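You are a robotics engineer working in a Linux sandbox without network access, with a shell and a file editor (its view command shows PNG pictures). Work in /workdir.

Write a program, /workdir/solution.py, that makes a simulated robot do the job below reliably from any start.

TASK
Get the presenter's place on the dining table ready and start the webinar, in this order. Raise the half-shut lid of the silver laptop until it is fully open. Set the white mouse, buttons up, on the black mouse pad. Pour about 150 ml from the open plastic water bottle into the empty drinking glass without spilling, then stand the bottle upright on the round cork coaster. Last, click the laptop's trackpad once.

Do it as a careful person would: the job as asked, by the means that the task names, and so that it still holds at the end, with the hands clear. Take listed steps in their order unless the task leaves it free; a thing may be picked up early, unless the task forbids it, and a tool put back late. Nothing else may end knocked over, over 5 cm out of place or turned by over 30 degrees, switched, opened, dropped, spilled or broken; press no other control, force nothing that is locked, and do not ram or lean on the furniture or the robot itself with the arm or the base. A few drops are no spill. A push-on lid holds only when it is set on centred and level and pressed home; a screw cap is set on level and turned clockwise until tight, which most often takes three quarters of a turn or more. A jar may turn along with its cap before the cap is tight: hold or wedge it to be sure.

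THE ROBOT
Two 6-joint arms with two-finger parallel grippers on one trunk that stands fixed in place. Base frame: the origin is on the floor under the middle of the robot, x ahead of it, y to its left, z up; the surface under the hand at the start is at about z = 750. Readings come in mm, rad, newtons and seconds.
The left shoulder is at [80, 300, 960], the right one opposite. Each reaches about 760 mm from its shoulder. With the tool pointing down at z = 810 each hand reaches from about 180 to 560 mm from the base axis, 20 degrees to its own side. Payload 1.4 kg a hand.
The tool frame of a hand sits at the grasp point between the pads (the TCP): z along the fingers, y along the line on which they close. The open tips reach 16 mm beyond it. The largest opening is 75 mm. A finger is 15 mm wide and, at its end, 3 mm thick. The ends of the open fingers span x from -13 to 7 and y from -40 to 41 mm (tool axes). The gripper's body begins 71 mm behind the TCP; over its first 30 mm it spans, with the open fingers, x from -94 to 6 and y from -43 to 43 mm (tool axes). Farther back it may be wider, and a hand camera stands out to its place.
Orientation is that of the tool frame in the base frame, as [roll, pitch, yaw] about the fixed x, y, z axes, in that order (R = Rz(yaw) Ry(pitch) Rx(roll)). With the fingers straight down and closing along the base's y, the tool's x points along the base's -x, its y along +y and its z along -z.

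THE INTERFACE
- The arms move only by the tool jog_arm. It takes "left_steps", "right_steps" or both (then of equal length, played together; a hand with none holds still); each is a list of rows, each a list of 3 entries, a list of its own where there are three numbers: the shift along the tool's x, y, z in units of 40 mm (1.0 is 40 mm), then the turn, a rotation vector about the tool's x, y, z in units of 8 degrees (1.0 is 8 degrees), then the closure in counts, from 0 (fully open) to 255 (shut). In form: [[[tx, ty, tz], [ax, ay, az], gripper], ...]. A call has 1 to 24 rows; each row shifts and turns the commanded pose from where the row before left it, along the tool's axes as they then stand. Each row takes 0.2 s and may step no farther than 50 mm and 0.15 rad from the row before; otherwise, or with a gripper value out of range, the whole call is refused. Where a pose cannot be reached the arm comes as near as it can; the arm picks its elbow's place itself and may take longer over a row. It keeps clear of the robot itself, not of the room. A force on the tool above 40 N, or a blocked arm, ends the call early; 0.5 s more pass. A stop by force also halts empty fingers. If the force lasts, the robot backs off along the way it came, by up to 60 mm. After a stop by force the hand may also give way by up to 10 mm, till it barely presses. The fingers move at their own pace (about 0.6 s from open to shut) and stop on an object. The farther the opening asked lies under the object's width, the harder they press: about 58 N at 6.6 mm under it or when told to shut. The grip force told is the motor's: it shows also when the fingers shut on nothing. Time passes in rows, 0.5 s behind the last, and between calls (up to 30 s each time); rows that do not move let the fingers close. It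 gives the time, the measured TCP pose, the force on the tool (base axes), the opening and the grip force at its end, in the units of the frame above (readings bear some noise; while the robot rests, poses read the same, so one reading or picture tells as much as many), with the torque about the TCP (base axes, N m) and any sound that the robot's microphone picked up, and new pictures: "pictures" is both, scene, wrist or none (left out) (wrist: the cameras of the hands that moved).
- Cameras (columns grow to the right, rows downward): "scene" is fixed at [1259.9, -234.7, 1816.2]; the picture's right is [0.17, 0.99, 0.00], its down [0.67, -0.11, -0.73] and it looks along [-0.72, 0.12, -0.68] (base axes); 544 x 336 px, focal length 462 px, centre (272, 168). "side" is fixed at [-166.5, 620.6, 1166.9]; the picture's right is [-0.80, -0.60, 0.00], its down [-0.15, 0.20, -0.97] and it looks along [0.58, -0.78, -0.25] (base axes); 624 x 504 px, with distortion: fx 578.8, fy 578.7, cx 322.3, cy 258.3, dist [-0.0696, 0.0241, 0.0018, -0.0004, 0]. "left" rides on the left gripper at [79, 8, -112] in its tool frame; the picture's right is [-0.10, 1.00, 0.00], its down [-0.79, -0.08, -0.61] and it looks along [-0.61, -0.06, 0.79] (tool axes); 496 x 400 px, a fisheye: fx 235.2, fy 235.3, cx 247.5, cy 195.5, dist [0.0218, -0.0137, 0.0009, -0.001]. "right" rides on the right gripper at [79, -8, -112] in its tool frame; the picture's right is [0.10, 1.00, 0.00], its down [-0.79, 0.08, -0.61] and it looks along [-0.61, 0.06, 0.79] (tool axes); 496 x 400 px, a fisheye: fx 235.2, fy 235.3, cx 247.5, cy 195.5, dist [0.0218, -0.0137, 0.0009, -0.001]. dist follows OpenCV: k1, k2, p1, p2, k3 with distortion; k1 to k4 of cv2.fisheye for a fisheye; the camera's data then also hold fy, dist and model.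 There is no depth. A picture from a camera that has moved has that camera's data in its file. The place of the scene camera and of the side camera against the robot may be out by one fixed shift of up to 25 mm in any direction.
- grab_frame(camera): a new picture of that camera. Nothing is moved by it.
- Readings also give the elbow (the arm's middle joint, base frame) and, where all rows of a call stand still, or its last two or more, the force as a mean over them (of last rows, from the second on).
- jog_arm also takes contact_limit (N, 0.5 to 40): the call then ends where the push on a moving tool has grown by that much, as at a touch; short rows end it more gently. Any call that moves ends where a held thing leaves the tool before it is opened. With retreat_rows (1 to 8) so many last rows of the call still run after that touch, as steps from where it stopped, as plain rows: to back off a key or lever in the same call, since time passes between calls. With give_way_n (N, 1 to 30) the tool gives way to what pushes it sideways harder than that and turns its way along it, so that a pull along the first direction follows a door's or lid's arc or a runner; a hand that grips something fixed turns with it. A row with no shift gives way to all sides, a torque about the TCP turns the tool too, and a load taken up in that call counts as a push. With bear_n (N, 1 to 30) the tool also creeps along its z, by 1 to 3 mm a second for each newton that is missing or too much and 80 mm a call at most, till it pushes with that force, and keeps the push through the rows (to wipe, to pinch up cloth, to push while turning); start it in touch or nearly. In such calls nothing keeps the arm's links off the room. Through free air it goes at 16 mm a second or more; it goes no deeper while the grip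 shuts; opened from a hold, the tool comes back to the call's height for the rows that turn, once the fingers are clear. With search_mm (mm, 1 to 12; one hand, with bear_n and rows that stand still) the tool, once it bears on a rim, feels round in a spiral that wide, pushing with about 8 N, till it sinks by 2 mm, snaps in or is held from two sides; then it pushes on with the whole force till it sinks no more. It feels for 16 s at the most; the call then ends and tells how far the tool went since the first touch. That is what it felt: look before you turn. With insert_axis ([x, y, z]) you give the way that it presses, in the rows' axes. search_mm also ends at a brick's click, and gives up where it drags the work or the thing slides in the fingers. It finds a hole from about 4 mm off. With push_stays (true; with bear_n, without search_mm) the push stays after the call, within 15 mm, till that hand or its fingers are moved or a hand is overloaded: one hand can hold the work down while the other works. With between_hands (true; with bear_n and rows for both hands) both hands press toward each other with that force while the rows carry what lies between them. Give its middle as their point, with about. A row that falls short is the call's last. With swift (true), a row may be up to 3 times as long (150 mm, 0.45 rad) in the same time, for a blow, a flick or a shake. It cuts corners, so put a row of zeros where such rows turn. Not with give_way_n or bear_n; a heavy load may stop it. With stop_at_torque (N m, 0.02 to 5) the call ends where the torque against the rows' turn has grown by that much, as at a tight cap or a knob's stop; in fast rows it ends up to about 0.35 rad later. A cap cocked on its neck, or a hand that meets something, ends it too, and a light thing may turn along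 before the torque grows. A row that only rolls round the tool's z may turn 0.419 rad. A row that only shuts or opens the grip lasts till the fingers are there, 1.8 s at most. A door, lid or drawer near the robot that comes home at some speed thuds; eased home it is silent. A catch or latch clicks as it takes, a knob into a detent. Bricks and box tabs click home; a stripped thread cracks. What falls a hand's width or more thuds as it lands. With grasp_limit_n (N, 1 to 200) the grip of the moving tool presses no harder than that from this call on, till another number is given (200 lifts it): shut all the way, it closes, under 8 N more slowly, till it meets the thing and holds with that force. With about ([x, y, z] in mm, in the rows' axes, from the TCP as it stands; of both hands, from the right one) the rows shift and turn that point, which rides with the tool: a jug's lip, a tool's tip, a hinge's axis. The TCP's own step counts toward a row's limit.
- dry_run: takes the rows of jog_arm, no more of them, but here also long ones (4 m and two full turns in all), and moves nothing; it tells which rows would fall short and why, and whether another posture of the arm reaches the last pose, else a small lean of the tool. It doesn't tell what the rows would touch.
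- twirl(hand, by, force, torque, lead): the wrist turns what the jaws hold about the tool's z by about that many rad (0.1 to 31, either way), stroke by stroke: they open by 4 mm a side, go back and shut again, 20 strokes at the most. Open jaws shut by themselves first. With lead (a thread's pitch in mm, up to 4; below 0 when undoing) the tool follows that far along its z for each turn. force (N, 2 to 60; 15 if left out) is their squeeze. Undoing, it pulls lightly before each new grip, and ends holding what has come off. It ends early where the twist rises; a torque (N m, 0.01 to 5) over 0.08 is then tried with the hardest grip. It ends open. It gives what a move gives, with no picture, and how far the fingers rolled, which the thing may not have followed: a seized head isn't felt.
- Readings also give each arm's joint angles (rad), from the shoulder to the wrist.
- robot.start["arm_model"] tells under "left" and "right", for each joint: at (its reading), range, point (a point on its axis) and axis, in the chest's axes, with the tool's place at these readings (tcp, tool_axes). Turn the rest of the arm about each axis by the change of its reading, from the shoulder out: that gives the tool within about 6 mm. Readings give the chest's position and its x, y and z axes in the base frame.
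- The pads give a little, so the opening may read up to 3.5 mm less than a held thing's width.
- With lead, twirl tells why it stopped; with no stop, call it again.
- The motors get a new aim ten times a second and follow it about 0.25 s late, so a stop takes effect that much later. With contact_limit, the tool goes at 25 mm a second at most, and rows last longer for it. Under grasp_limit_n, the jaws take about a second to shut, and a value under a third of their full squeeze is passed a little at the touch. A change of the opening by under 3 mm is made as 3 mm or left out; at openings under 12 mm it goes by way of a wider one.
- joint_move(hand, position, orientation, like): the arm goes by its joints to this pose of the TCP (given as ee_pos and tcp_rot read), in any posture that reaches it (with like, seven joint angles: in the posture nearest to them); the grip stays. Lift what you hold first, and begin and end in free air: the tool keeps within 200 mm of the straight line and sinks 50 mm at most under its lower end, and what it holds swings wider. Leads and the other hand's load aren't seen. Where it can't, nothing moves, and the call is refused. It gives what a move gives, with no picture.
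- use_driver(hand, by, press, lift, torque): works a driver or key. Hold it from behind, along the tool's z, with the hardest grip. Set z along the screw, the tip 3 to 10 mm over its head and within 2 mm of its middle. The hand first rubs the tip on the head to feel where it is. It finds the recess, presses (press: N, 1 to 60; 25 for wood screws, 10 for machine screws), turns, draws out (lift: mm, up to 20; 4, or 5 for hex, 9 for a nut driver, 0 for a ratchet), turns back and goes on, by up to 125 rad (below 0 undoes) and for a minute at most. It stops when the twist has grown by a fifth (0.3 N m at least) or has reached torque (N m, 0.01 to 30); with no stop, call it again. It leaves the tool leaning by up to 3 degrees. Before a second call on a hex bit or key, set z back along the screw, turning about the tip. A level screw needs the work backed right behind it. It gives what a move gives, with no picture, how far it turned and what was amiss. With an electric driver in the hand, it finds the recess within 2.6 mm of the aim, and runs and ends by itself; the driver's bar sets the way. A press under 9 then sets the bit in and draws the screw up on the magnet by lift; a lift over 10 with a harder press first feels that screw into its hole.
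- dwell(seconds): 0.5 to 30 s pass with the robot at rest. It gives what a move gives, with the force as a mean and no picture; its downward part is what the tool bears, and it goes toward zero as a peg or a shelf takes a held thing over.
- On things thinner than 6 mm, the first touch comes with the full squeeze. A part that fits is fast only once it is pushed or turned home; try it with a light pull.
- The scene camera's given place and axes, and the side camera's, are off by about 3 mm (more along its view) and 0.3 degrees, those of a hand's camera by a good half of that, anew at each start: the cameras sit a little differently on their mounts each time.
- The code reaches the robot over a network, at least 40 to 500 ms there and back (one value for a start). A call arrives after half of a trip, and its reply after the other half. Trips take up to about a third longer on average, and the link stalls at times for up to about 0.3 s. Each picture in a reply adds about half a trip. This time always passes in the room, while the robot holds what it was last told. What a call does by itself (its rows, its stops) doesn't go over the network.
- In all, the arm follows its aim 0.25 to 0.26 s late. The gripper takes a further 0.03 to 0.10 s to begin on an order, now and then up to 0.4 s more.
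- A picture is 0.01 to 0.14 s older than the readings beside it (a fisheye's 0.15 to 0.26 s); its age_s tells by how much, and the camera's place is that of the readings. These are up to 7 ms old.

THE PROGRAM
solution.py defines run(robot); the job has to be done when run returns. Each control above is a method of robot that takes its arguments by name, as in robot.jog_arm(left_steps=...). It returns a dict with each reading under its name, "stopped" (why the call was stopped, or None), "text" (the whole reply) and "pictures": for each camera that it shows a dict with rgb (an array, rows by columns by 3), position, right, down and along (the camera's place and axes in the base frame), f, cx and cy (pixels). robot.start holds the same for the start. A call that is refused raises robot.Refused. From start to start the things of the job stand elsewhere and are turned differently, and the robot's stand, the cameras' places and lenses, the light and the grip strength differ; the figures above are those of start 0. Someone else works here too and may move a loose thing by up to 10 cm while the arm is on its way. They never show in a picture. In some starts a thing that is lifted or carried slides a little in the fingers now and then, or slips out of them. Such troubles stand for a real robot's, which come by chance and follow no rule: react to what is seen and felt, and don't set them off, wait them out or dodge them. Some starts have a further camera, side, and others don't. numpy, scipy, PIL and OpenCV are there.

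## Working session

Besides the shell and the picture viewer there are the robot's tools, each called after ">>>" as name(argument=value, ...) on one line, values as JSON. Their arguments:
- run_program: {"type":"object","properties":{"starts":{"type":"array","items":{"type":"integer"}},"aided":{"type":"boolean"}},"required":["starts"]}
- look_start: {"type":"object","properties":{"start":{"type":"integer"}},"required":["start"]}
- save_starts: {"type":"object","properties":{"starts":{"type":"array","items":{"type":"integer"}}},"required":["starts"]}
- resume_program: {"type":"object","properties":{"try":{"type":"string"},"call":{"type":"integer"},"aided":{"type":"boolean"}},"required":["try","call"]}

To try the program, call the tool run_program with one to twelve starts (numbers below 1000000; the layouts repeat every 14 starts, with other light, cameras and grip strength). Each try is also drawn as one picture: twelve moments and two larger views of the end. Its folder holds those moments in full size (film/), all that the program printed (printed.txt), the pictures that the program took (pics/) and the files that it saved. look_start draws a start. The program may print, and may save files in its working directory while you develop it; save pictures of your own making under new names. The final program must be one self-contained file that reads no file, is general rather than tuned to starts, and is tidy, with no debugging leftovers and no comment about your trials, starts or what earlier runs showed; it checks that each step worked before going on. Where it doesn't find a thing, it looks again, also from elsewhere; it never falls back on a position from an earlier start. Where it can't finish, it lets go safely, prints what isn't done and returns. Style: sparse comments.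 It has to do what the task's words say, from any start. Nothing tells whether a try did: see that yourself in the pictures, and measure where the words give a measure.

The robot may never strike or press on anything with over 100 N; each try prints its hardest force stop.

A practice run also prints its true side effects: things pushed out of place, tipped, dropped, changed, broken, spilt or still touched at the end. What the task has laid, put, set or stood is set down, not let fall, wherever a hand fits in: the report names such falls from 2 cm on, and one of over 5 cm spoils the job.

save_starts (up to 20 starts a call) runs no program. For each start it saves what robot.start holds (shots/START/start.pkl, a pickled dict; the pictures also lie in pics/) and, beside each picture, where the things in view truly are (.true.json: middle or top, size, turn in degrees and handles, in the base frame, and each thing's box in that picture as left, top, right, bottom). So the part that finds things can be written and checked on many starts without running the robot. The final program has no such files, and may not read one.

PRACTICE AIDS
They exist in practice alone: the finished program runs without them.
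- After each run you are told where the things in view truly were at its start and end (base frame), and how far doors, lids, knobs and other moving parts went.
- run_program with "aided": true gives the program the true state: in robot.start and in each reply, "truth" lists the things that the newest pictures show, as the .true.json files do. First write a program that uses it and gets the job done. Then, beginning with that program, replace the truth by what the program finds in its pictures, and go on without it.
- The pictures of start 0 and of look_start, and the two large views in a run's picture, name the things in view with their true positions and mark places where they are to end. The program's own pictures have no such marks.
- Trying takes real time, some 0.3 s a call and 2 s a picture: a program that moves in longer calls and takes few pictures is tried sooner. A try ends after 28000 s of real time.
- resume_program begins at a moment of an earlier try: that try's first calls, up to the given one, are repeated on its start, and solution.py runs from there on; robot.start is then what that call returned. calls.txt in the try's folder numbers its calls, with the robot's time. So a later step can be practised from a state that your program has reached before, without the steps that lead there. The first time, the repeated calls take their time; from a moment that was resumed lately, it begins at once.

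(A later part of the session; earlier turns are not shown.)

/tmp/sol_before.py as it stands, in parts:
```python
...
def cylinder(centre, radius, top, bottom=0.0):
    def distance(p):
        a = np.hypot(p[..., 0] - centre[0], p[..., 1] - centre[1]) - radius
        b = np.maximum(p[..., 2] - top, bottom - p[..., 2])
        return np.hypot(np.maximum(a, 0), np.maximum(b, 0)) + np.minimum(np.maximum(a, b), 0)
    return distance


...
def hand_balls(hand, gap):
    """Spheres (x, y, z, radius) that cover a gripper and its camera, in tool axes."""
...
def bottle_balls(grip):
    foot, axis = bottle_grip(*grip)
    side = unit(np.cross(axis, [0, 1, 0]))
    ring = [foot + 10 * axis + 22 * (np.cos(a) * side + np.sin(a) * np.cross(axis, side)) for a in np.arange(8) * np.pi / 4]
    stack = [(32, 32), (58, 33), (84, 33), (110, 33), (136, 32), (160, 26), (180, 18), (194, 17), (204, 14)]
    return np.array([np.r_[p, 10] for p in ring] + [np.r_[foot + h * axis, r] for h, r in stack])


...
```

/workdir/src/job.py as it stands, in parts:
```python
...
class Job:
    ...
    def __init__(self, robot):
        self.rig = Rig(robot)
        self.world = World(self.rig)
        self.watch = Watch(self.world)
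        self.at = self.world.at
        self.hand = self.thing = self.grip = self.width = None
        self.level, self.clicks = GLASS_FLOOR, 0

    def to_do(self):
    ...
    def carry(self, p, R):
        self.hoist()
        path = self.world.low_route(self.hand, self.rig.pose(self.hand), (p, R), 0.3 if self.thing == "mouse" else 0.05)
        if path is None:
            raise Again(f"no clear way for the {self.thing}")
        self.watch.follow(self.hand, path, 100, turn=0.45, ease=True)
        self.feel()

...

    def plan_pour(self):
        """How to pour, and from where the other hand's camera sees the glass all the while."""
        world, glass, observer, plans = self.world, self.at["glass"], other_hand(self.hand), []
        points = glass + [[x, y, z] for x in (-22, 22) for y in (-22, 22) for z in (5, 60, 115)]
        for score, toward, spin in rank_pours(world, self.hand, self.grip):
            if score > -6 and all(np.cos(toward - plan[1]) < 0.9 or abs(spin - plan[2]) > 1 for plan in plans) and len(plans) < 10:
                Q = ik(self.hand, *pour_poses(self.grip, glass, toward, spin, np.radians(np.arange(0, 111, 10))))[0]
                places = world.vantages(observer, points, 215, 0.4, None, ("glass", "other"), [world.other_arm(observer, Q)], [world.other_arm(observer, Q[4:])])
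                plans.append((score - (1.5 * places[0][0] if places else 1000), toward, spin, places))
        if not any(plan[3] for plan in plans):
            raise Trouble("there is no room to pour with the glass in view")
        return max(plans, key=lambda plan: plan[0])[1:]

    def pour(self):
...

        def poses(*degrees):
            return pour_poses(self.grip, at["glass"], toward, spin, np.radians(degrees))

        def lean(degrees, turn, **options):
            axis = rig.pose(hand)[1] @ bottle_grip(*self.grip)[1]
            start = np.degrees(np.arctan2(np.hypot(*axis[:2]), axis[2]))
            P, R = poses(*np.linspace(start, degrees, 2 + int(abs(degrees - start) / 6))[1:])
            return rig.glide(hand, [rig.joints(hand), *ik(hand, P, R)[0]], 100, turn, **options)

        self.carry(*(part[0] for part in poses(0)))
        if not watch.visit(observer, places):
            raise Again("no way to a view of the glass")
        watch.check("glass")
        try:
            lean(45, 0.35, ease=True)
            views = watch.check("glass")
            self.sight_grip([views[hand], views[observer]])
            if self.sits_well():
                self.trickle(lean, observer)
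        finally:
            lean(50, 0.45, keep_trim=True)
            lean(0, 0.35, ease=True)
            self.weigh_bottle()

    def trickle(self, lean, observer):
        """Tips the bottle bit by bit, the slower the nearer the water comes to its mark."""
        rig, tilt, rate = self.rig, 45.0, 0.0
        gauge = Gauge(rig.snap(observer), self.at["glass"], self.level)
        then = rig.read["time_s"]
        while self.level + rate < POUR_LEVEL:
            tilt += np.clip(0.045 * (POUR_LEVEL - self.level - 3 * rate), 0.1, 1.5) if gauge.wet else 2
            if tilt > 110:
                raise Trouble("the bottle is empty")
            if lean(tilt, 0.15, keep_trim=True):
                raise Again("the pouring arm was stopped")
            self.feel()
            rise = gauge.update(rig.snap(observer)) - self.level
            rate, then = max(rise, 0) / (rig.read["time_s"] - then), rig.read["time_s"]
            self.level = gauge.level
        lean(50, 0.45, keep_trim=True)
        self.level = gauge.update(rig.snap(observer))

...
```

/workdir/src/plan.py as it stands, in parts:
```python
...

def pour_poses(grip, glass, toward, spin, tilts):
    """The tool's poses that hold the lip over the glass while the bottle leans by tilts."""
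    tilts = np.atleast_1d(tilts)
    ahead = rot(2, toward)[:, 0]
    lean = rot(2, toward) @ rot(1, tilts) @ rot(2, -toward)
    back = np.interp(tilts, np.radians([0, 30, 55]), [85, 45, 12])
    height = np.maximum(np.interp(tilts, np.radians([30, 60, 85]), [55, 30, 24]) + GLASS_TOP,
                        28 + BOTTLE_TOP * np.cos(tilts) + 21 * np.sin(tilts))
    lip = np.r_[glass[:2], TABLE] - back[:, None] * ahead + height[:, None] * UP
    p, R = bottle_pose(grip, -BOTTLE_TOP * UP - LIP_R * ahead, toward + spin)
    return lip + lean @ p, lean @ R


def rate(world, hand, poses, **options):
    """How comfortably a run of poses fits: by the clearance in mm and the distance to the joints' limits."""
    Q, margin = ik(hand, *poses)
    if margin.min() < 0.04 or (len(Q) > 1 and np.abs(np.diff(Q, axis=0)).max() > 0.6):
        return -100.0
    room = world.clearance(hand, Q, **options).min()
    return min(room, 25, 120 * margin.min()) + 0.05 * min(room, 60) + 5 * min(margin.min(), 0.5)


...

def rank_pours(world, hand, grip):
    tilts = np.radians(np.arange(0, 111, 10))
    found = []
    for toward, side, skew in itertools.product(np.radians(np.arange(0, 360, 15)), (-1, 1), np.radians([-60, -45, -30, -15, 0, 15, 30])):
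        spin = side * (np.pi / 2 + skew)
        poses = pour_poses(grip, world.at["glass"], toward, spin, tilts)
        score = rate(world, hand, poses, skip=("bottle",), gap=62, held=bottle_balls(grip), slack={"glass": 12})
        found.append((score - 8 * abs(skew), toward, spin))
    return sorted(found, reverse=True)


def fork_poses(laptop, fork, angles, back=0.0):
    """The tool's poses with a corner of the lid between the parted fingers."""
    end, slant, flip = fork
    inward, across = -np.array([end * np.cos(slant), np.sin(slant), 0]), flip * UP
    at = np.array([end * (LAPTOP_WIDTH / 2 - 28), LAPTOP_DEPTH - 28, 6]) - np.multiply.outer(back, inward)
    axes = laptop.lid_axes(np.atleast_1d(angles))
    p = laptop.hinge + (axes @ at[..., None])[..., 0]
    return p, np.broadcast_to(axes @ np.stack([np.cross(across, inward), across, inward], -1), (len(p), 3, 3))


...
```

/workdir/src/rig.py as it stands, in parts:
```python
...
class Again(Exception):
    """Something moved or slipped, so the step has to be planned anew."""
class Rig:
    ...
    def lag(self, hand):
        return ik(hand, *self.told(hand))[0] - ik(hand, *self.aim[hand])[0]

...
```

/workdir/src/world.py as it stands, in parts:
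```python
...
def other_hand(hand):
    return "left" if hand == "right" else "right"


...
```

```bash
cd /workdir; export OMP_NUM_THREADS=1 OPENBLAS_NUM_THREADS=1; cp -r src bak/037; grep -h plan_pour runs/02[5-8]*/trace.txt | awk '{print $4,$5}' | grep -o -- '-\?[0-9]*\.\]' | sort | uniq -c; python3 - <<'E'
p=open('src/plan.py').read()
p=p.replace('''def pour_poses(grip, glass, toward, spin, tilts):''','''def pour_poses(grip, glass, toward, spin, tilts, lift):''')
p=p.replace('''[55, 30, 24]) + GLASS_TOP,''','''[55, 30, 24]) + GLASS_TOP + lift,''')
p=p.replace('''def rate(world, hand, poses, **options):''','''def headroom(hand, grip, spin):
    """How much the lip has to be lifted for the gripper to pass well over the rim."""
    P, R = pour_poses(grip, np.zeros(3), 0, spin, np.radians(np.arange(50, 111, 10)), 0)
    tool, glass = hand_balls(hand, 62), cylinder([0, 0], GLASS_R, TABLE + GLASS_TOP)
    centres = P[:, None] + tool[:, :3] @ np.swapaxes(R, 1, 2)
    return next((lift for lift in range(0, 80, 2) if (glass(centres + lift * UP) - tool[:, 3]).min() > 16), 80)


def rate(world, hand, poses, **options):''')
old=p[p.index('def rank_pours'):p.index('def fork_poses')]
new='''def rank_pours(world, hand, grip):
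    tilts = np.radians(np.arange(0, 111, 10))
    found = []
    for side, skew in itertools.product((-1, 1), np.radians([-60, -45, -30, -15, 0, 15])):
        spin = side * (np.pi / 2 + skew)
        lift = headroom(hand, grip, spin)
        for toward in np.radians(np.arange(0, 360, 15)):
            poses = pour_poses(grip, world.at["glass"], toward, spin, tilts, lift)
            score = rate(world, hand, poses, skip=("bottle",), gap=62, held=bottle_balls(grip), slack={"glass": 12})
            found.append((score - 4 * abs(skew) - 0.5 * lift, toward, spin))
    return sorted(found, reverse=True)


'''
p=p.replace(old,new);open('src/plan.py','w').write(p)
j=open('src/job.py').read()
j=j.replace('''        self.level, self.clicks = GLASS_FLOOR, 0
''','''        self.level, self.lift, self.clicks = GLASS_FLOOR, 0, 0
''')
j=j.replace('''                Q = ik(self.hand, *pour_poses(self.grip, glass, toward, spin, np.radians(np.arange(0, 111, 10))))[0]
''','''                Q = ik(self.hand, *self.pour_poses(toward, spin, np.arange(0, 111, 10)))[0]
''')
j=j.replace('''    def plan_pour(self):
        """How to pour, and from where the other hand's camera sees the glass all the while."""
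        world, glass, observer, plans = self.world, self.at["glass"], other_hand(self.hand), []
        points = glass + ''','''    def pour_poses(self, toward, spin, degrees):
        lift = headroom(self.hand, self.grip, spin) + self.lift
        return pour_poses(self.grip, self.at["glass"], toward, spin, np.radians(degrees), lift)

    def plan_pour(self):
        """How to pour, and from where the other hand's camera sees the glass all the while."""
        world, observer, plans = self.world, other_hand(self.hand), []
        points = self.at["glass"] + ''')
j=j.replace('''        def poses(*degrees):
            return pour_poses(self.grip, at["glass"], toward, spin, np.radians(degrees))

''','')
j=j.replace('''P, R = poses(*np.linspace(start, degrees, 2 + int(abs(degrees - start) / 6))[1:])''','''P, R = self.pour_poses(toward, spin, np.linspace(start, degrees, 2 + int(abs(degrees - start) / 6))[1:])''')
j=j.replace('''self.carry(*(part[0] for part in poses(0)))''','''self.carry(*(part[0] for part in self.pour_poses(toward, spin, 0)))''')
j=j.replace('lean(50, 0.45, keep_trim=True)','lean(50, 0.45)')
j=j.replace('''        then = rig.read["time_s"]
        while''','''        then, lag = rig.read["time_s"], rig.lag(self.hand)
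        while''')
j=j.replace('''            if lean(tilt, 0.15, keep_trim=True):
                raise Again("the pouring arm was stopped")
''','''            if lean(tilt, 0.15, keep_trim=True) or np.abs(rig.lag(self.hand) - lag).max() > 0.12:
                self.lift = 12
                raise Again("the pouring hand has met something")
''')
open('src/job.py','w').write(j)
E
grep -n "def lag" -A3 src/rig.py; dev/all.sh
```

```text
     10 -30.]
     15 -45.]
      3 -60.]
      1 -75.]
      5 45.]
99:    def lag(self, hand):
100-        return ik(hand, *self.told(hand))[0] - ik(hand, *self.aim[hand])[0]
101-
102-    def weigh(self, hand):
      1 0 {} l l r0 [ 90. -30.] eye[-24. 278. 151.] cost 4 sc 21 l calls 100 checks 26 t 187 cpu 9 53 52 27 22^18 50 33 23 37 38 25 33 53 53
      1 1 {} l r r1 [ 90. -75.] eye[-129.  196.  165.] cost 1 sc 23 l calls 98 checks 25 t 184 cpu 7 49 46 53 23 37 36 22 34 36 27 41 53 52
      1 2 {} l l l0 [240.  45.] eye[ -50. -217.  150.] cost 7 sc 23 l calls 105 checks 29 t 193 cpu 16 53 34 33 21^59 48 33 20 37 37 20 33 53 52
      1 3 {} l l r0 [ 90. -45.] eye[-171.  140.  125.] cost 8 sc 23 l calls 101 checks 27 t 188 cpu 8 53 53 36 23 50 33 20 36 36 20 33 53 53
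      1 4 {} l l r0 [105. -45.] eye[ -3. 233. 149.] cost 1 sc 22 l calls 98 checks 24 t 177 cpu 7 53 53 35 22 50 33 20 34 40 20 19 53 53
      1 5 {} l l r0 [105. -45.] eye[  3. 215. 136.] cost 2 sc 22 l calls 101 checks 26 t 183 cpu 6 53 53 35 23 53 33 20 35 36 20 32 53 53
      1 6 {} l l r0 [ 90. -45.] eye[-99. 199. 125.] cost 8 sc 23 l calls 102 checks 24 t 195 cpu 7 53 52 41 23 46 33 20 32 32 20 20 53 53
      1 7 {} l l r0 [ 90. -45.] eye[-116.  186.  150.] cost 8 sc 23 l calls 99 checks 25 t 177 cpu 7 53 53 36 22 53 33 20 36 38 20 33 53 53
      1 8 {} l l r0 [ 75. -30.] eye[-98. 252. 154.] cost 4 sc 21 l calls 98 checks 24 t 181 cpu 8 53 53 35 22 50 32 22 37 41 25 33 53 53
      1 9 {} l l r0 [105. -45.] eye[  1. 212. 141.] cost 2 sc 23 l calls 98 checks 25 t 180 cpu 5 53 53 42 24 47 33 20 36 36 20 33 53 53
      1 10 {} l l l0 [240.  45.] eye[-134. -151.  155.] cost 6 sc 23 l calls 98 checks 24 t 177 cpu 7 53 53 36 22 43 33 20 32 32 20 33 53 53
      1 11 {} l l r0 [ 90. -45.] eye[-72. 202. 138.] cost 7 sc 23 l calls 101 checks 25 t 185 cpu 7 53 52 35 23 50 33 20 35 35 20 32 53 53
      1 12 {} l l r0 [105. -45.] eye[  3. 238. 139.] cost 2 sc 22 l calls 101 checks 27 t 186 cpu 5 53 53 35 23 52 33 20 36 36 20 32 53 53
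      1 13 {} l l r0 [105. -45.] eye[-37. 257. 143.] cost 4 sc 22 l calls 100 checks 25 t 183 cpu 7 53 53 13 16 53 33 20 33 33 20 17 53 53
```

```bash
cd /workdir && cat dev/build.sh && dev/build.sh && wc -l solution.py && ls runs | tail -5
```

```text
#!/bin/bash
# usage: build.sh [exp file]   (no argument: logged build; "final": plain build)
cd /workdir; : > solution.py; first=1
for f in $(cat src/ORDER); do [ -f src/$f.py ] || continue; [ $first = 1 ] || printf '\n\n' >> solution.py; first=0; cat src/$f.py >> solution.py; done
if [ "$1" != final ]; then [ -n "$1" ] && cat $1 >> solution.py; cat dev/logwrap.py >> solution.py; fi
python3 -m py_compile solution.py && wc -l solution.py
1836 solution.py
1836 solution.py
036_start112
036_start116
036_start119
036_start121
037_start121
```

```bash
cd /workdir && cat src/job.py
```

```text
GRIPS = [(np.radians(18), 105, 14), (np.radians(8), 105, 5), (np.radians(24), 112, 10)]
POUR_LEVEL = np.interp(150, millilitres(LEVELS), LEVELS)
NOTHING = np.zeros((0, 4))


class Job:
    """The steps of the work. Each ends with a look at its result, and is done anew while that is wanting."""

    def __init__(self, robot):
        self.rig = Rig(robot)
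        self.world = World(self.rig)
        self.watch = Watch(self.world)
        self.at = self.world.at
        self.hand = self.thing = self.grip = self.width = None
        self.level, self.lift, self.clicks = GLASS_FLOOR, 0, 0

    def to_do(self):
        at = self.at
        steps = [("open the laptop", self.open_lid, "laptop" in at and at["laptop"][3] > LID_OPEN - 0.03),
                 ("set the mouse on its pad", self.move_mouse, self.lies_on("mouse", "pad", 25)),
                 ("pour the water", self.pour, self.level > POUR_LEVEL - 6),
                 ("stand the bottle on the coaster", self.stand_bottle, self.lies_on("bottle", "coaster", 15)),
                 ("click the trackpad", self.click, self.clicks > 0)]
        return [(words, step) for words, step, done in steps if not done]

    def lies_on(self, name, base, within):
        if not {name, base} <= set(self.at) - self.watch.lost:
            return False
        return np.linalg.norm(self.at[name][:2] - self.seat(base)[:2]) < within

    def seat(self, base):
        place = self.at[base]
        return place + COASTER_TOP * UP if base == "coaster" else place[:3] + rot(2, place[3]) @ [-20, 0, PAD_TOP]

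    def work(self):
        self.watch.survey()
        tries = collections.Counter()
        while self.to_do():
            words, step = self.to_do()[0]
            tries[words] += 1
            if tries[words] > 10:
                raise Trouble(f"too many attempts to {words}")
            try:
                self.take_stock()
                if (words, step) == self.to_do()[0]:
                    step()
            except Again as reason:
                print(f"Trying anew to {words}: {reason}")

    def take_stock(self):
        self.notice_loss()
        for hand in self.free_hands():
            self.rig.fingers(hand, 75)
            self.watch.park(hand)
        for name in sorted(self.watch.lost):
            self.watch.seek(name)

    def finish(self):
        self.notice_loss()
        if self.thing:
            self.put_aside()
        for hand in SIDE:
            self.rig.fingers(hand, 75)
            self.watch.park(hand)

    def free_hands(self):
        return [hand for hand in SIDE if not self.thing or hand != self.hand]

    def choose(self, rank, *args):
        """The free hand whose plan rates best, and that plan."""
        plans = [(score, hand, *plan) for hand in self.free_hands() for score, *plan in rank(self.world, hand, *args) if score > 0]
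        if not plans:
            raise Trouble("neither hand has room for the next move")
        return max(plans, key=lambda plan: plan[0])[1:]

    def keep_near(self, *places):
        self.world.depth = max(place[0] for place in places) + 100

    def move(self, hand, p, R, speed=60.0, **options):
        self.watch.glide(hand, straight(hand, self.rig.pose(hand), (p, R))[0], speed, **options)

    def back_off(self, hand, p, R):
        self.rig.glide(hand, straight(hand, self.rig.pose(hand), (p, R))[0], 70)

    def reach(self, hand, name, plan, opening, pause):
        """Moves in along the planned poses, with a fresh look at the thing from the first one and at the pause."""
        P, R = plan()
        entry = P[0], R[0]
        self.rig.fingers(hand, opening)
        self.watch.travel(hand, ik(hand, *entry)[0])
        try:
            for k in (0, pause):
                if k:
                    self.move(hand, P[k], R[k], keep_trim=True)
                self.watch.check(name)
                P, R = plan()
                if np.linalg.norm(logm(R[0].T @ entry[1])) > 0.25:
                    raise Again(f"the {name} has turned")
                self.rig.settle(hand, P[k], R[k])
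            self.move(hand, P[-1], R[-1], 40, keep_trim=True)
            if self.rig.settle(hand, P[-1], R[-1], tries=3) > 8:
                raise Again(f"the hand did not get to the {name}")
        except Again:
            self.back_off(hand, *entry)
            raise
        return entry

    def take(self, hand, name, grip, entry, force, width, kg):
        rig, opening = self.rig, self.rig.gap(hand)
        if abs(rig.fingers(hand, 0, grasp_limit_n=force) - width) > 6:
            rig.fingers(hand, opening)
            self.back_off(hand, *entry)
            raise Again(f"the fingers missed the {name}")
        self.hand, self.thing, self.grip, self.width = hand, name, grip, rig.gap(hand)
        self.world.held[hand] = bottle_balls(grip) if name == "bottle" else mouse_balls(grip)
        rig.load[hand] = kg
        del self.at[name]
        self.hoist()

    def hoist(self):
        """Lifts the held thing just clear of the table; the soft arm takes up its weight by degrees."""
        held = self.world.held[self.hand]
        for _ in range(4):
            p, R = self.rig.pose(self.hand)
            room = (p[2] + held[:, :3] @ R[2] - held[:, 3]).min() - TABLE
            if room > 14:
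                break
            self.rig.glide(self.hand, straight(self.hand, (p, R), (p + (24 - room) * UP, R))[0], 18, rest=2)
            self.feel()
            if self.thing == "bottle":
                self.weigh_bottle()

    def feel(self):
        if abs(self.rig.gap(self.hand) - self.width) > 6:
            raise Again(f"the {self.thing} has slipped")

    def let_go(self, place):
        self.at[self.thing], self.thing = place, None
        self.world.held[self.hand], self.rig.load[self.hand] = NOTHING, 0.0

    def notice_loss(self):
        """Where the fingers have lost their thing, takes them away from it and has it looked for."""
        if self.thing and abs(self.rig.gap(self.hand) - self.width) > 6:
            name, (p, R) = self.thing, self.rig.pose(self.hand)
            self.watch.lost.add(name)
            if name == "mouse":
                self.let_go(np.r_[p[:2], TABLE, np.arctan2(R[0, 1], -R[1, 1])])
                self.back_off(self.hand, p + 90 * UP, R)
            else:
                self.let_go(np.r_[(p + R @ bottle_grip(*self.grip)[0])[:2], TABLE])
                self.rig.fingers(self.hand, 75)
                self.back_off(self.hand, p - 85 * R[:, 2], R)

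    def carry(self, p, R):
        self.hoist()
        path = self.world.low_route(self.hand, self.rig.pose(self.hand), (p, R), 0.3 if self.thing == "mouse" else 0.05)
        if path is None:
            raise Again(f"no clear way for the {self.thing}")
        self.watch.follow(self.hand, path, 100, turn=0.45, ease=True)
        self.feel()

    def set_down(self, place, P, R, opening):
        """Lowers the held thing to the last of the poses till its weight is off the hand, and leaves by the first."""
        rig, hand = self.rig, self.hand
        if rig.settle(hand, P[-1] + 16 * UP, R[-1]) > 10:
            raise Again(f"the {self.thing} is not over its place")
        self.feel()
        self.move(hand, P[-1] - 2 * UP, R[-1], 20, keep_trim=True)
        rig.settle(hand, P[-1] - 2 * UP, R[-1], 3, 2)
        self.let_go(place)
        rig.glide(hand, straight(hand, rig.pose(hand), (P[-1] - 3 * UP, R[-1]))[0], 10)
        rig.fingers(hand, opening)
        self.back_off(hand, P[0], R[0])

    def put_aside(self):
        """Sets the held thing down on the nearest bare place."""
        places, (p, _) = self.watch.places, self.rig.pose(self.hand)
        room = np.min([distance(places + 15 * UP) for name, distance in self.world.things().items() if name != "table"], 0)
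        for place in sorted(places[room > 75], key=lambda place: np.linalg.norm(place - p))[:200:25]:
            with contextlib.suppress(Again, Trouble):
                return self.put_bottle(place) if self.thing == "bottle" else self.put_mouse(place)

    def open_lid(self):
        rig, world = self.rig, self.world
        self.watch.check("laptop")
        self.keep_near(*world.laptop.front_corners())
        hand, fork = self.choose(rank_forks)
        self.reach(hand, "laptop", lambda: fork_poses(world.laptop, fork, world.laptop.angle, np.linspace(110, 0, 6)), FORK_GAP, 2)

        def swing(by):
            start = fork_angle(world.laptop, rig.pose(hand)[0])
            P, R = fork_poses(world.laptop, fork, start + np.linspace(0, by, 2 + int(abs(by) / 0.1))[1:])
            stopped = rig.glide(hand, [rig.joints(hand), *ik(hand, P, R)[0]], 70, 0.3, keep_trim=by > 0)
            return stopped or rig.settle(hand, P[-1], R[-1], 4, 1) > 25

        try:
            for play in (FORK_PLAY, 0, 0):
                if swing(LID_OPEN + 0.05 - world.laptop.angle + play):
                    raise Again("the lid is stuck")
                self.watch.check("laptop")
                if world.laptop.angle > LID_OPEN:
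                    break
        finally:
            swing(-FORK_PLAY)
            p, R = rig.pose(hand)
            self.back_off(hand, p - 110 * R[:, 2], R)
        self.watch.check("laptop")

    def move_mouse(self):
        world, at = self.world, self.at
        if self.thing != "mouse":
            self.watch.check("mouse", "pad")
            self.keep_near(at["mouse"], at["pad"], world.laptop.hinge)
            hand, hold = self.choose(rank_mouse_holds, self.seat("pad"))
            entry = self.reach(hand, "mouse", lambda: from_above(mouse_pose(at["mouse"], hold)), 70, 2)
            self.take(hand, "mouse", hold, entry, 20, 56, 0.09)
        self.put_mouse(self.seat("pad"), "pad")
        self.watch.check("mouse")

    def put_mouse(self, spot, *base):
        hand = self.hand
        score, place = rank_mouse_puts(self.world, hand, spot, self.grip, self.rig.joints(hand)[5])[0]
        if score < 0:
            raise Trouble("the mouse cannot be set down there")
        P, R = from_above(mouse_pose(place, self.grip))
        self.carry(P[-1] + 18 * UP, R[-1])
        self.watch.check(*base)
        self.set_down(place, P, R, 70)

    def plan_bottle(self, pouring):
        """The hand and the grip that suit all that is still to be done with the bottle."""
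        world, found = self.world, []
        for hand, grip in itertools.product(self.free_hands(), GRIPS):
            pick = rank_stands(world, hand, grip, self.at["bottle"], ("bottle",))[0]
            score = min(pick[0], rank_stands(world, hand, grip, self.seat("coaster"), ("bottle",))[0][0])
            if pouring and score > 0:
                score = min(score, rank_pours(world, hand, grip)[0][0])
            found.append((score - 3 * GRIPS.index(grip), hand, grip, *pick[1:]))
        if max(found)[0] < -6:
            raise Trouble("neither hand has room to handle the bottle")
        return max(found)[1:]

    def pick_bottle(self, hand, grip, heading, lift):
        entry = self.reach(hand, "bottle", lambda: approach_poses(bottle_pose(grip, self.at["bottle"], heading), lift), 75, 2)
        self.take(hand, "bottle", grip, entry, 35, 62, 0.3)

    def weigh_bottle(self):
        self.rig.load[self.hand] = np.clip(self.rig.weigh(self.hand), 0.15, 0.6)

    def sight_grip(self, views):
        self.grip = fit_grip(views, self.rig.pose(self.hand), self.grip)
        self.world.held[self.hand] = bottle_balls(self.grip)

    def sits_well(self):
        pitch, height, depth = self.grip
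        return -0.1 < pitch < 0.7 and height < 124 and depth > -4

    def pour_poses(self, toward, spin, degrees):
        lift = headroom(self.hand, self.grip, spin) + self.lift
        return pour_poses(self.grip, self.at["glass"], toward, spin, np.radians(degrees), lift)

    def plan_pour(self):
        """How to pour, and from where the other hand's camera sees the glass all the while."""
        world, observer, plans = self.world, other_hand(self.hand), []
        points = self.at["glass"] + [[x, y, z] for x in (-22, 22) for y in (-22, 22) for z in (5, 60, 115)]
        for score, toward, spin in rank_pours(world, self.hand, self.grip):
            if score > -6 and all(np.cos(toward - plan[1]) < 0.9 or abs(spin - plan[2]) > 1 for plan in plans) and len(plans) < 10:
                Q = ik(self.hand, *self.pour_poses(toward, spin, np.arange(0, 111, 10)))[0]
                places = world.vantages(observer, points, 215, 0.4, None, ("glass", "other"), [world.other_arm(observer, Q)], [world.other_arm(observer, Q[4:])])
                plans.append((score - (1.5 * places[0][0] if places else 1000), toward, spin, places))
        if not any(plan[3] for plan in plans):
            raise Trouble("there is no room to pour with the glass in view")
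        return max(plans, key=lambda plan: plan[0])[1:]

    def pour(self):
        rig, watch, at = self.rig, self.watch, self.at
        watch.check("glass", *({"bottle"} & set(at)))
        if not self.thing:
            self.keep_near(at["glass"], at["bottle"], at["coaster"])
            self.pick_bottle(*self.plan_bottle(True))
        hand, observer = self.hand, other_hand(self.hand)
        self.keep_near(at["glass"], at["coaster"], rig.pose(hand)[0])
        self.sight_grip([rig.look(hand)])
        if not self.sits_well():
            self.put_aside()
            raise Again("the bottle has slid in the fingers")
        toward, spin, places = self.plan_pour()

        def lean(degrees, turn, **options):
            axis = rig.pose(hand)[1] @ bottle_grip(*self.grip)[1]
            start = np.degrees(np.arctan2(np.hypot(*axis[:2]), axis[2]))
            P, R = self.pour_poses(toward, spin, np.linspace(start, degrees, 2 + int(abs(degrees - start) / 6))[1:])
            return rig.glide(hand, [rig.joints(hand), *ik(hand, P, R)[0]], 100, turn, **options)

        self.carry(*(part[0] for part in self.pour_poses(toward, spin, 0)))
        if not watch.visit(observer, places):
            raise Again("no way to a view of the glass")
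        watch.check("glass")
        try:
            lean(45, 0.35, ease=True)
            views = watch.check("glass")
            self.sight_grip([views[hand], views[observer]])
            if self.sits_well():
                self.trickle(lean, observer)
        finally:
            lean(50, 0.45)
            lean(0, 0.35, ease=True)
            self.weigh_bottle()

    def trickle(self, lean, observer):
        """Tips the bottle bit by bit, the slower the nearer the water comes to its mark."""
        rig, tilt, rate = self.rig, 45.0, 0.0
        gauge = Gauge(rig.snap(observer), self.at["glass"], self.level)
        then, lag = rig.read["time_s"], rig.lag(self.hand)
        while self.level + rate < POUR_LEVEL:
            tilt += np.clip(0.045 * (POUR_LEVEL - self.level - 3 * rate), 0.1, 1.5) if gauge.wet else 2
            if tilt > 110:
                raise Trouble("the bottle is empty")
            if lean(tilt, 0.15, keep_trim=True) or np.abs(rig.lag(self.hand) - lag).max() > 0.12:
                self.lift = 12
                raise Again("the pouring hand has met something")
            self.feel()
            rise = gauge.update(rig.snap(observer)) - self.level
            rate, then = max(rise, 0) / (rig.read["time_s"] - then), rig.read["time_s"]
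            self.level = gauge.level
        lean(50, 0.45)
        self.level = gauge.update(rig.snap(observer))

    def stand_bottle(self):
        if not self.thing:
            self.watch.check("bottle", "coaster")
            self.pick_bottle(*self.plan_bottle(False))
        self.watch.check("coaster")
        self.put_bottle(self.seat("coaster"))
        self.watch.check("bottle")

    def put_bottle(self, foot):
        rig, hand = self.rig, self.hand
        self.sight_grip([rig.look(hand)])
        score, heading, lift = rank_stands(self.world, hand, self.grip, foot, ())[0]
        if score < -6:
            raise Trouble("the bottle cannot be stood there")
        self.carry(*bottle_pose(self.grip, foot + 22 * UP, heading))
        self.sight_grip(list(self.watch.check().values()))
        self.set_down(foot, *approach_poses(bottle_pose(self.grip, foot, heading), lift), 75)

    def click(self):
        self.watch.check("laptop")
        if len(self.to_do()) > 1:
            raise Again("an earlier step no longer holds")
        self.keep_near(*self.world.laptop.front_corners())
        hand, spot, axes = self.choose(rank_presses)
        entry = self.reach(hand, "laptop", lambda: press_poses(hand, spot, axes, [90, 60, 35]), 0, 1)
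        self.press(hand, spot, axes)
        self.back_off(hand, *entry)

    def press(self, hand, spot, axes):
        """One brisk stroke down and one up: a fingertip that lingers at the surface taps it more than once."""
        rig = self.rig
        trim = rig.trim(hand, rig.joints(hand))
        down, up = ([fk(hand, rig.command(hand, q) + trim) for q in ik(hand, *press_poses(hand, spot, axes, heights))[0]]
                    for heights in ([28, 21, 15, 10, 5, 0, -19, -48, -70], [-45, -12, 21, 40]))
        stopped = rig.jog(hand, down)
        self.clicks += (rig.read.get("heard") or "").count("click")
        rig.jog(hand, up[2:] if stopped else up)


def run(robot):
    job = Job(robot)
    for part in (job.work, job.finish):
        try:
            part()
        except Exception as reason:
            print("Stopped:", reason)
    if job.clicks > 1:
        print(f"The trackpad clicked {job.clicks} times.")
    left = [words for words, _ in job.to_do()]
    print("Not done: " + "; ".join(left) if left else f"All done, with about {millilitres(job.level):.0f} ml in the glass.")
```

>>> run_program(starts=[122,123,124,125,126,127,128,129,130,131,132,133])

```text
start 122: the program ran to its end; ended at 404 s after 302 calls; force stops 0; side effects: none; picture: runs/038_start122/film.png
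truly, at the start (base frame, mm): laptop lid middle [596.0, 161.0, 847.0], turned to 44.8 degrees (shut 0.0, open 105.0); computer mouse middle [303.0, 6.0, 764.0], turned 23.0 degrees; mouse pad middle [324.0, 252.0, 762.0], turned 0.0 degrees; water bottle middle [543.0, -84.0, 856.0], turned -47.0 degrees; drinking glass middle [306.0, -156.0, 805.0], turned -18.0 degrees; cork coaster middle [447.0, -231.0, 753.0], turned 160.0 degrees; trackpad middle [651.0, 259.0, 765.0], slid to -0.0 (shut 0.0, open 1.0); right arrow key middle [506.0, 265.0, 764.0], slid to -0.0 (shut 0.0, open 2.0); enter key middle [493.0, 228.0, 764.0], slid to -0.0 (shut 0.0, open 2.0); right shift key middle [507.0, 242.0, 764.0], slid to -0.0 (shut 0.0, open 2.0); delete key middle [473.0, 195.0, 764.0], slid to -0.0 (shut 0.0, open 2.0); down arrow key middle [523.0, 255.0, 764.0], slid to -0.0 (shut 0.0, open 2.0); quote key middle [516.0, 215.0, 764.0], slid to -0.0 (shut 0.0, open 2.0); up arrow key middle [539.0, 246.0, 764.0], slid to -0.0 (shut 0.0, open 2.0); slash key middle [534.0, 227.0, 764.0], slid to -0.0 (shut 0.0, open 2.0); lid middle [550.0, -350.0, 756.0], turned 0.0 degrees
truly, at the end (base frame, mm): laptop lid middle [538.0, 60.0, 869.0], turned to 107.6 degrees (shut 0.0, open 105.0); computer mouse middle [317.0, 234.0, 768.0], turned 45.0 degrees; mouse pad middle [324.0, 252.0, 762.0], turned 0.0 degrees; water bottle middle [447.0, -233.0, 862.0], turned -84.0 degrees; drinking glass middle [306.0, -156.0, 805.0], turned -18.0 degrees; cork coaster middle [447.0, -231.0, 753.0], turned 159.0 degrees; trackpad middle [651.0, 257.0, 766.0], slid to -0.0 (shut 0.0, open 1.0); mouse wheel middle [299.0, 252.0, 772.0], turned to 0.0 degrees (shut 0.0, open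 360.0); right mouse button middle [310.0, 263.0, 771.0], slid to -0.0 (shut 0.0, open 1.0); left mouse button middle [288.0, 241.0, 771.0], slid to -0.0 (shut 0.0, open 1.0); power key middle [460.0, 182.0, 765.0], slid to -0.0 (shut 0.0, open 2.0); delete key middle [472.0, 194.0, 765.0], slid to -0.0 (shut 0.0, open 2.0); enter key middle [493.0, 227.0, 765.0], slid to -0.0 (shut 0.0, open 2.0); right shift key middle [507.0, 241.0, 765.0], slid to -0.0 (shut 0.0, open 2.0); louder key middle [477.0, 172.0, 765.0], slid to -0.0 (shut 0.0, open 2.0); equals key middle [493.0, 183.0, 765.0], slid to -0.0 (shut 0.0, open 2.0)
truly, parts that move: laptop lid turns from 0 (shut) to 105 (open) degrees: 44.8 at the start, 44.8 to 107.6 on the way, 107.6 at the end; trackpad slides from 0 (shut) to 1 (open) mm: -0 at the start, -0 to 1 on the way, -0 at the end; right arrow key slides from 0 (shut) to 2 (open) mm: -0 at the start, -0 to -0 on the way, -0 at the end; enter key slides from 0 (shut) to 2 (open) mm: -0 at the start, -0 to -0 on the way, -0 at the end; right shift key slides from 0 (shut) to 2 (open) mm: -0 at the start, -0 to -0 on the way, -0 at the end; delete key slides from 0 (shut) to 2 (open) mm: -0 at the start, -0 to -0 on the way, -0 at the end; down arrow key slides from 0 (shut) to 2 (open) mm: -0 at the start, -0 to -0 on the way, -0 at the end; quote key slides from 0 (shut) to 2 (open) mm: -0 at the start, -0 to -0 on the way, -0 at the end
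All done, with about 150 ml in the glass.

start 123: the program ran to its end; ended at 351 s after 286 calls; force stops 0; side effects: none; picture: runs/038_start123/film.png
truly, at the start (base frame, mm): laptop lid middle [596.0, 61.0, 847.0], turned to 44.8 degrees (shut 0.0, open 105.0); computer mouse middle [288.0, -90.0, 764.0], turned -53.0 degrees; mouse pad middle [324.0, 152.0, 762.0], turned 0.0 degrees; water bottle middle [569.0, -214.0, 856.0], turned 32.0 degrees; drinking glass middle [399.0, -211.0, 805.0], turned 32.0 degrees; cork coaster middle [418.0, -393.0, 753.0], turned 151.0 degrees; trackpad middle [651.0, 159.0, 765.0], slid to -0.0 (shut 0.0, open 1.0); right arrow key middle [506.0, 165.0, 764.0], slid to -0.0 (shut 0.0, open 2.0); down arrow key middle [523.0, 155.0, 764.0], slid to -0.0 (shut 0.0, open 2.0); right shift key middle [507.0, 142.0, 764.0], slid to -0.0 (shut 0.0, open 2.0); enter key middle [493.0, 128.0, 764.0], slid to -0.0 (shut 0.0, open 2.0); backslash key middle [478.0, 115.0, 764.0], slid to -0.0 (shut 0.0, open 2.0); up arrow key middle [539.0, 146.0, 764.0], slid to -0.0 (shut 0.0, open 2.0); lid middle [550.0, -450.0, 756.0], turned 0.0 degrees; right bracket key middle [495.0, 105.0, 764.0], slid to -0.0 (shut 0.0, open 2.0); delete key middle [473.0, 95.0, 764.0], slid to -0.0 (shut 0.0, open 2.0)
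truly, at the end (base frame, mm): laptop lid middle [540.0, -37.0, 870.0], turned to 106.0 degrees (shut 0.0, open 105.0); computer mouse middle [319.0, 133.0, 768.0], turned -75.0 degrees; mouse pad middle [324.0, 152.0, 762.0], turned 0.0 degrees; water bottle middle [421.0, -397.0, 862.0], turned 15.0 degrees; drinking glass middle [399.0, -211.0, 805.0], turned 32.0 degrees; cork coaster middle [418.0, -393.0, 753.0], turned 151.0 degrees; trackpad middle [652.0, 157.0, 766.0], slid to -0.0 (shut 0.0, open 1.0); left mouse button middle [340.0, 154.0, 771.0], slid to -0.0 (shut 0.0, open 1.0); right mouse button middle [348.0, 124.0, 771.0], slid to -0.0 (shut 0.0, open 1.0); right arrow key middle [506.0, 164.0, 765.0], slid to -0.0 (shut 0.0, open 2.0); backslash key middle [478.0, 114.0, 765.0], slid to -0.0 (shut 0.0, open 2.0); enter key middle [493.0, 127.0, 765.0], slid to -0.0 (shut 0.0, open 2.0); right shift key middle [507.0, 141.0, 765.0], slid to -0.0 (shut 0.0, open 2.0); delete key middle [472.0, 95.0, 765.0], slid to -0.0 (shut 0.0, open 2.0); down arrow key middle [523.0, 154.0, 765.0], slid to -0.0 (shut 0.0, open 2.0); right bracket key middle [494.0, 104.0, 765.0], slid to -0.0 (shut 0.0, open 2.0)
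truly, parts that move: laptop lid turns from 0 (shut) to 105 (open) degrees: 44.8 at the start, 44.8 to 106 on the way, 106 at the end; trackpad slides from 0 (shut) to 1 (open) mm: -0 at the start, -0 to 1 on the way, -0 at the end; right arrow key slides from 0 (shut) to 2 (open) mm: -0 at the start, -0 to -0 on the way, -0 at the end; down arrow key slides from 0 (shut) to 2 (open) mm: -0 at the start, -0 to -0 on the way, -0 at the end; right shift key slides from 0 (shut) to 2 (open) mm: -0 at the start, -0 to -0 on the way, -0 at the end; enter key slides from 0 (shut) to 2 (open) mm: -0 at the start, -0 to -0 on the way, -0 at the end; backslash key slides from 0 (shut) to 2 (open) mm: -0 at the start, -0 to -0 on the way, -0 at the end; up arrow key slides from 0 (shut) to 2 (open) mm: -0 at the start, -0 to -0 on the way, -0 at the end
All done, with about 151 ml in the glass.

start 124: the program ran to its end; ended at 402 s after 299 calls; force stops 0; side effects: none; picture: runs/038_start124/film.png
truly, at the start (base frame, mm): laptop lid middle [646.0, 111.0, 847.0], turned to 44.8 degrees (shut 0.0, open 105.0); computer mouse middle [351.0, -46.0, 764.0], turned -114.0 degrees; mouse pad middle [374.0, 202.0, 762.0], turned 0.0 degrees; water bottle middle [543.0, -122.0, 856.0], turned 72.0 degrees; drinking glass middle [319.0, -156.0, 805.0], turned -31.0 degrees; cork coaster middle [561.0, -316.0, 753.0], turned 85.0 degrees; trackpad middle [701.0, 209.0, 765.0], slid to -0.0 (shut 0.0, open 1.0); right arrow key middle [556.0, 215.0, 764.0], slid to -0.0 (shut 0.0, open 2.0); enter key middle [543.0, 178.0, 764.0], slid to -0.0 (shut 0.0, open 2.0); right shift key middle [557.0, 192.0, 764.0], slid to -0.0 (shut 0.0, open 2.0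); down arrow key middle [573.0, 205.0, 764.0], slid to -0.0 (shut 0.0, open 2.0); power key middle [510.0, 133.0, 764.0], slid to -0.0 (shut 0.0, open 2.0); quote key middle [566.0, 165.0, 764.0], slid to -0.0 (shut 0.0, open 2.0); up arrow key middle [589.0, 196.0, 764.0], slid to -0.0 (shut 0.0, open 2.0); lid middle [600.0, -400.0, 756.0], turned 0.0 degrees; slash key middle [584.0, 177.0, 764.0], slid to -0.0 (shut 0.0, open 2.0)
truly, at the end (base frame, mm): laptop lid middle [589.0, 11.0, 869.0], turned to 107.0 degrees (shut 0.0, open 105.0); computer mouse middle [368.0, 183.0, 768.0], turned -90.0 degrees; mouse pad middle [374.0, 202.0, 762.0], turned 0.0 degrees; water bottle middle [563.0, -317.0, 862.0], turned 35.0 degrees; drinking glass middle [319.0, -156.0, 805.0], turned -31.0 degrees; cork coaster middle [561.0, -316.0, 753.0], turned 85.0 degrees; trackpad middle [701.0, 207.0, 766.0], slid to -0.0 (shut 0.0, open 1.0); left mouse button middle [393.0, 199.0, 771.0], slid to -0.0 (shut 0.0, open 1.0); right mouse button middle [394.0, 168.0, 771.0], slid to -0.0 (shut 0.0, open 1.0); backslash key middle [527.0, 163.0, 765.0], slid to -0.0 (shut 0.0, open 2.0); right arrow key middle [556.0, 213.0, 765.0], slid to -0.0 (shut 0.0, open 2.0); delete key middle [522.0, 144.0, 765.0], slid to -0.0 (shut 0.0, open 2.0); enter key middle [543.0, 177.0, 765.0], slid to -0.0 (shut 0.0, open 2.0); right shift key middle [557.0, 191.0, 765.0], slid to -0.0 (shut 0.0, open 2.0); right bracket key middle [544.0, 154.0, 765.0], slid to -0.0 (shut 0.0, open 2.0); down arrow key middle [573.0, 204.0, 765.0], slid to -0.0 (shut 0.0, open 2.0)
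truly, parts that move: laptop lid turns from 0 (shut) to 105 (open) degrees: 44.8 at the start, 44.8 to 107 on the way, 107 at the end; trackpad slides from 0 (shut) to 1 (open) mm: -0 at the start, -0 to 1 on the way, -0 at the end; right arrow key slides from 0 (shut) to 2 (open) mm: -0 at the start, -0 to -0 on the way, -0 at the end; enter key slides from 0 (shut) to 2 (open) mm: -0 at the start, -0 to -0 on the way, -0 at the end; right shift key slides from 0 (shut) to 2 (open) mm: -0 at the start, -0 to -0 on the way, -0 at the end; down arrow key slides from 0 (shut) to 2 (open) mm: -0 at the start, -0 to -0 on the way, -0 at the end; power key slides from 0 (shut) to 2 (open) mm: -0 at the start, -0 to -0 on the way, -0 at the end; quote key slides from 0 (shut) to 2 (open) mm: -0 at the start, -0 to -0 on the way, -0 at the end
All done, with about 153 ml in the glass.

start 125: the program ran to its end; ended at 372 s after 337 calls; force stops 0; side effects: none; picture: runs/038_start125/film.png
truly, at the start (base frame, mm): laptop lid middle [646.0, 161.0, 847.0], turned to 44.8 degrees (shut 0.0, open 105.0); computer mouse middle [347.0, 22.0, 764.0], turned -86.0 degrees; mouse pad middle [374.0, 252.0, 762.0], turned 0.0 degrees; water bottle middle [556.0, -56.0, 856.0], turned -10.0 degrees; drinking glass middle [355.0, -73.0, 805.0], turned 137.0 degrees; cork coaster middle [334.0, -254.0, 753.0], turned -7.0 degrees; trackpad middle [701.0, 259.0, 765.0], slid to -0.0 (shut 0.0, open 1.0); backslash key middle [528.0, 215.0, 764.0], slid to -0.0 (shut 0.0, open 2.0); right arrow key middle [556.0, 265.0, 764.0], slid to -0.0 (shut 0.0, open 2.0); enter key middle [543.0, 228.0, 764.0], slid to -0.0 (shut 0.0, open 2.0); right shift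 key middle [557.0, 242.0, 764.0], slid to -0.0 (shut 0.0, open 2.0); right bracket key middle [545.0, 205.0, 764.0], slid to -0.0 (shut 0.0, open 2.0); down arrow key middle [573.0, 255.0, 764.0], slid to -0.0 (shut 0.0, open 2.0); quote key middle [566.0, 215.0, 764.0], slid to -0.0 (shut 0.0, open 2.0); up arrow key middle [589.0, 246.0, 764.0], slid to -0.0 (shut 0.0, open 2.0); slash key middle [584.0, 227.0, 764.0], slid to -0.0 (shut 0.0, open 2.0)
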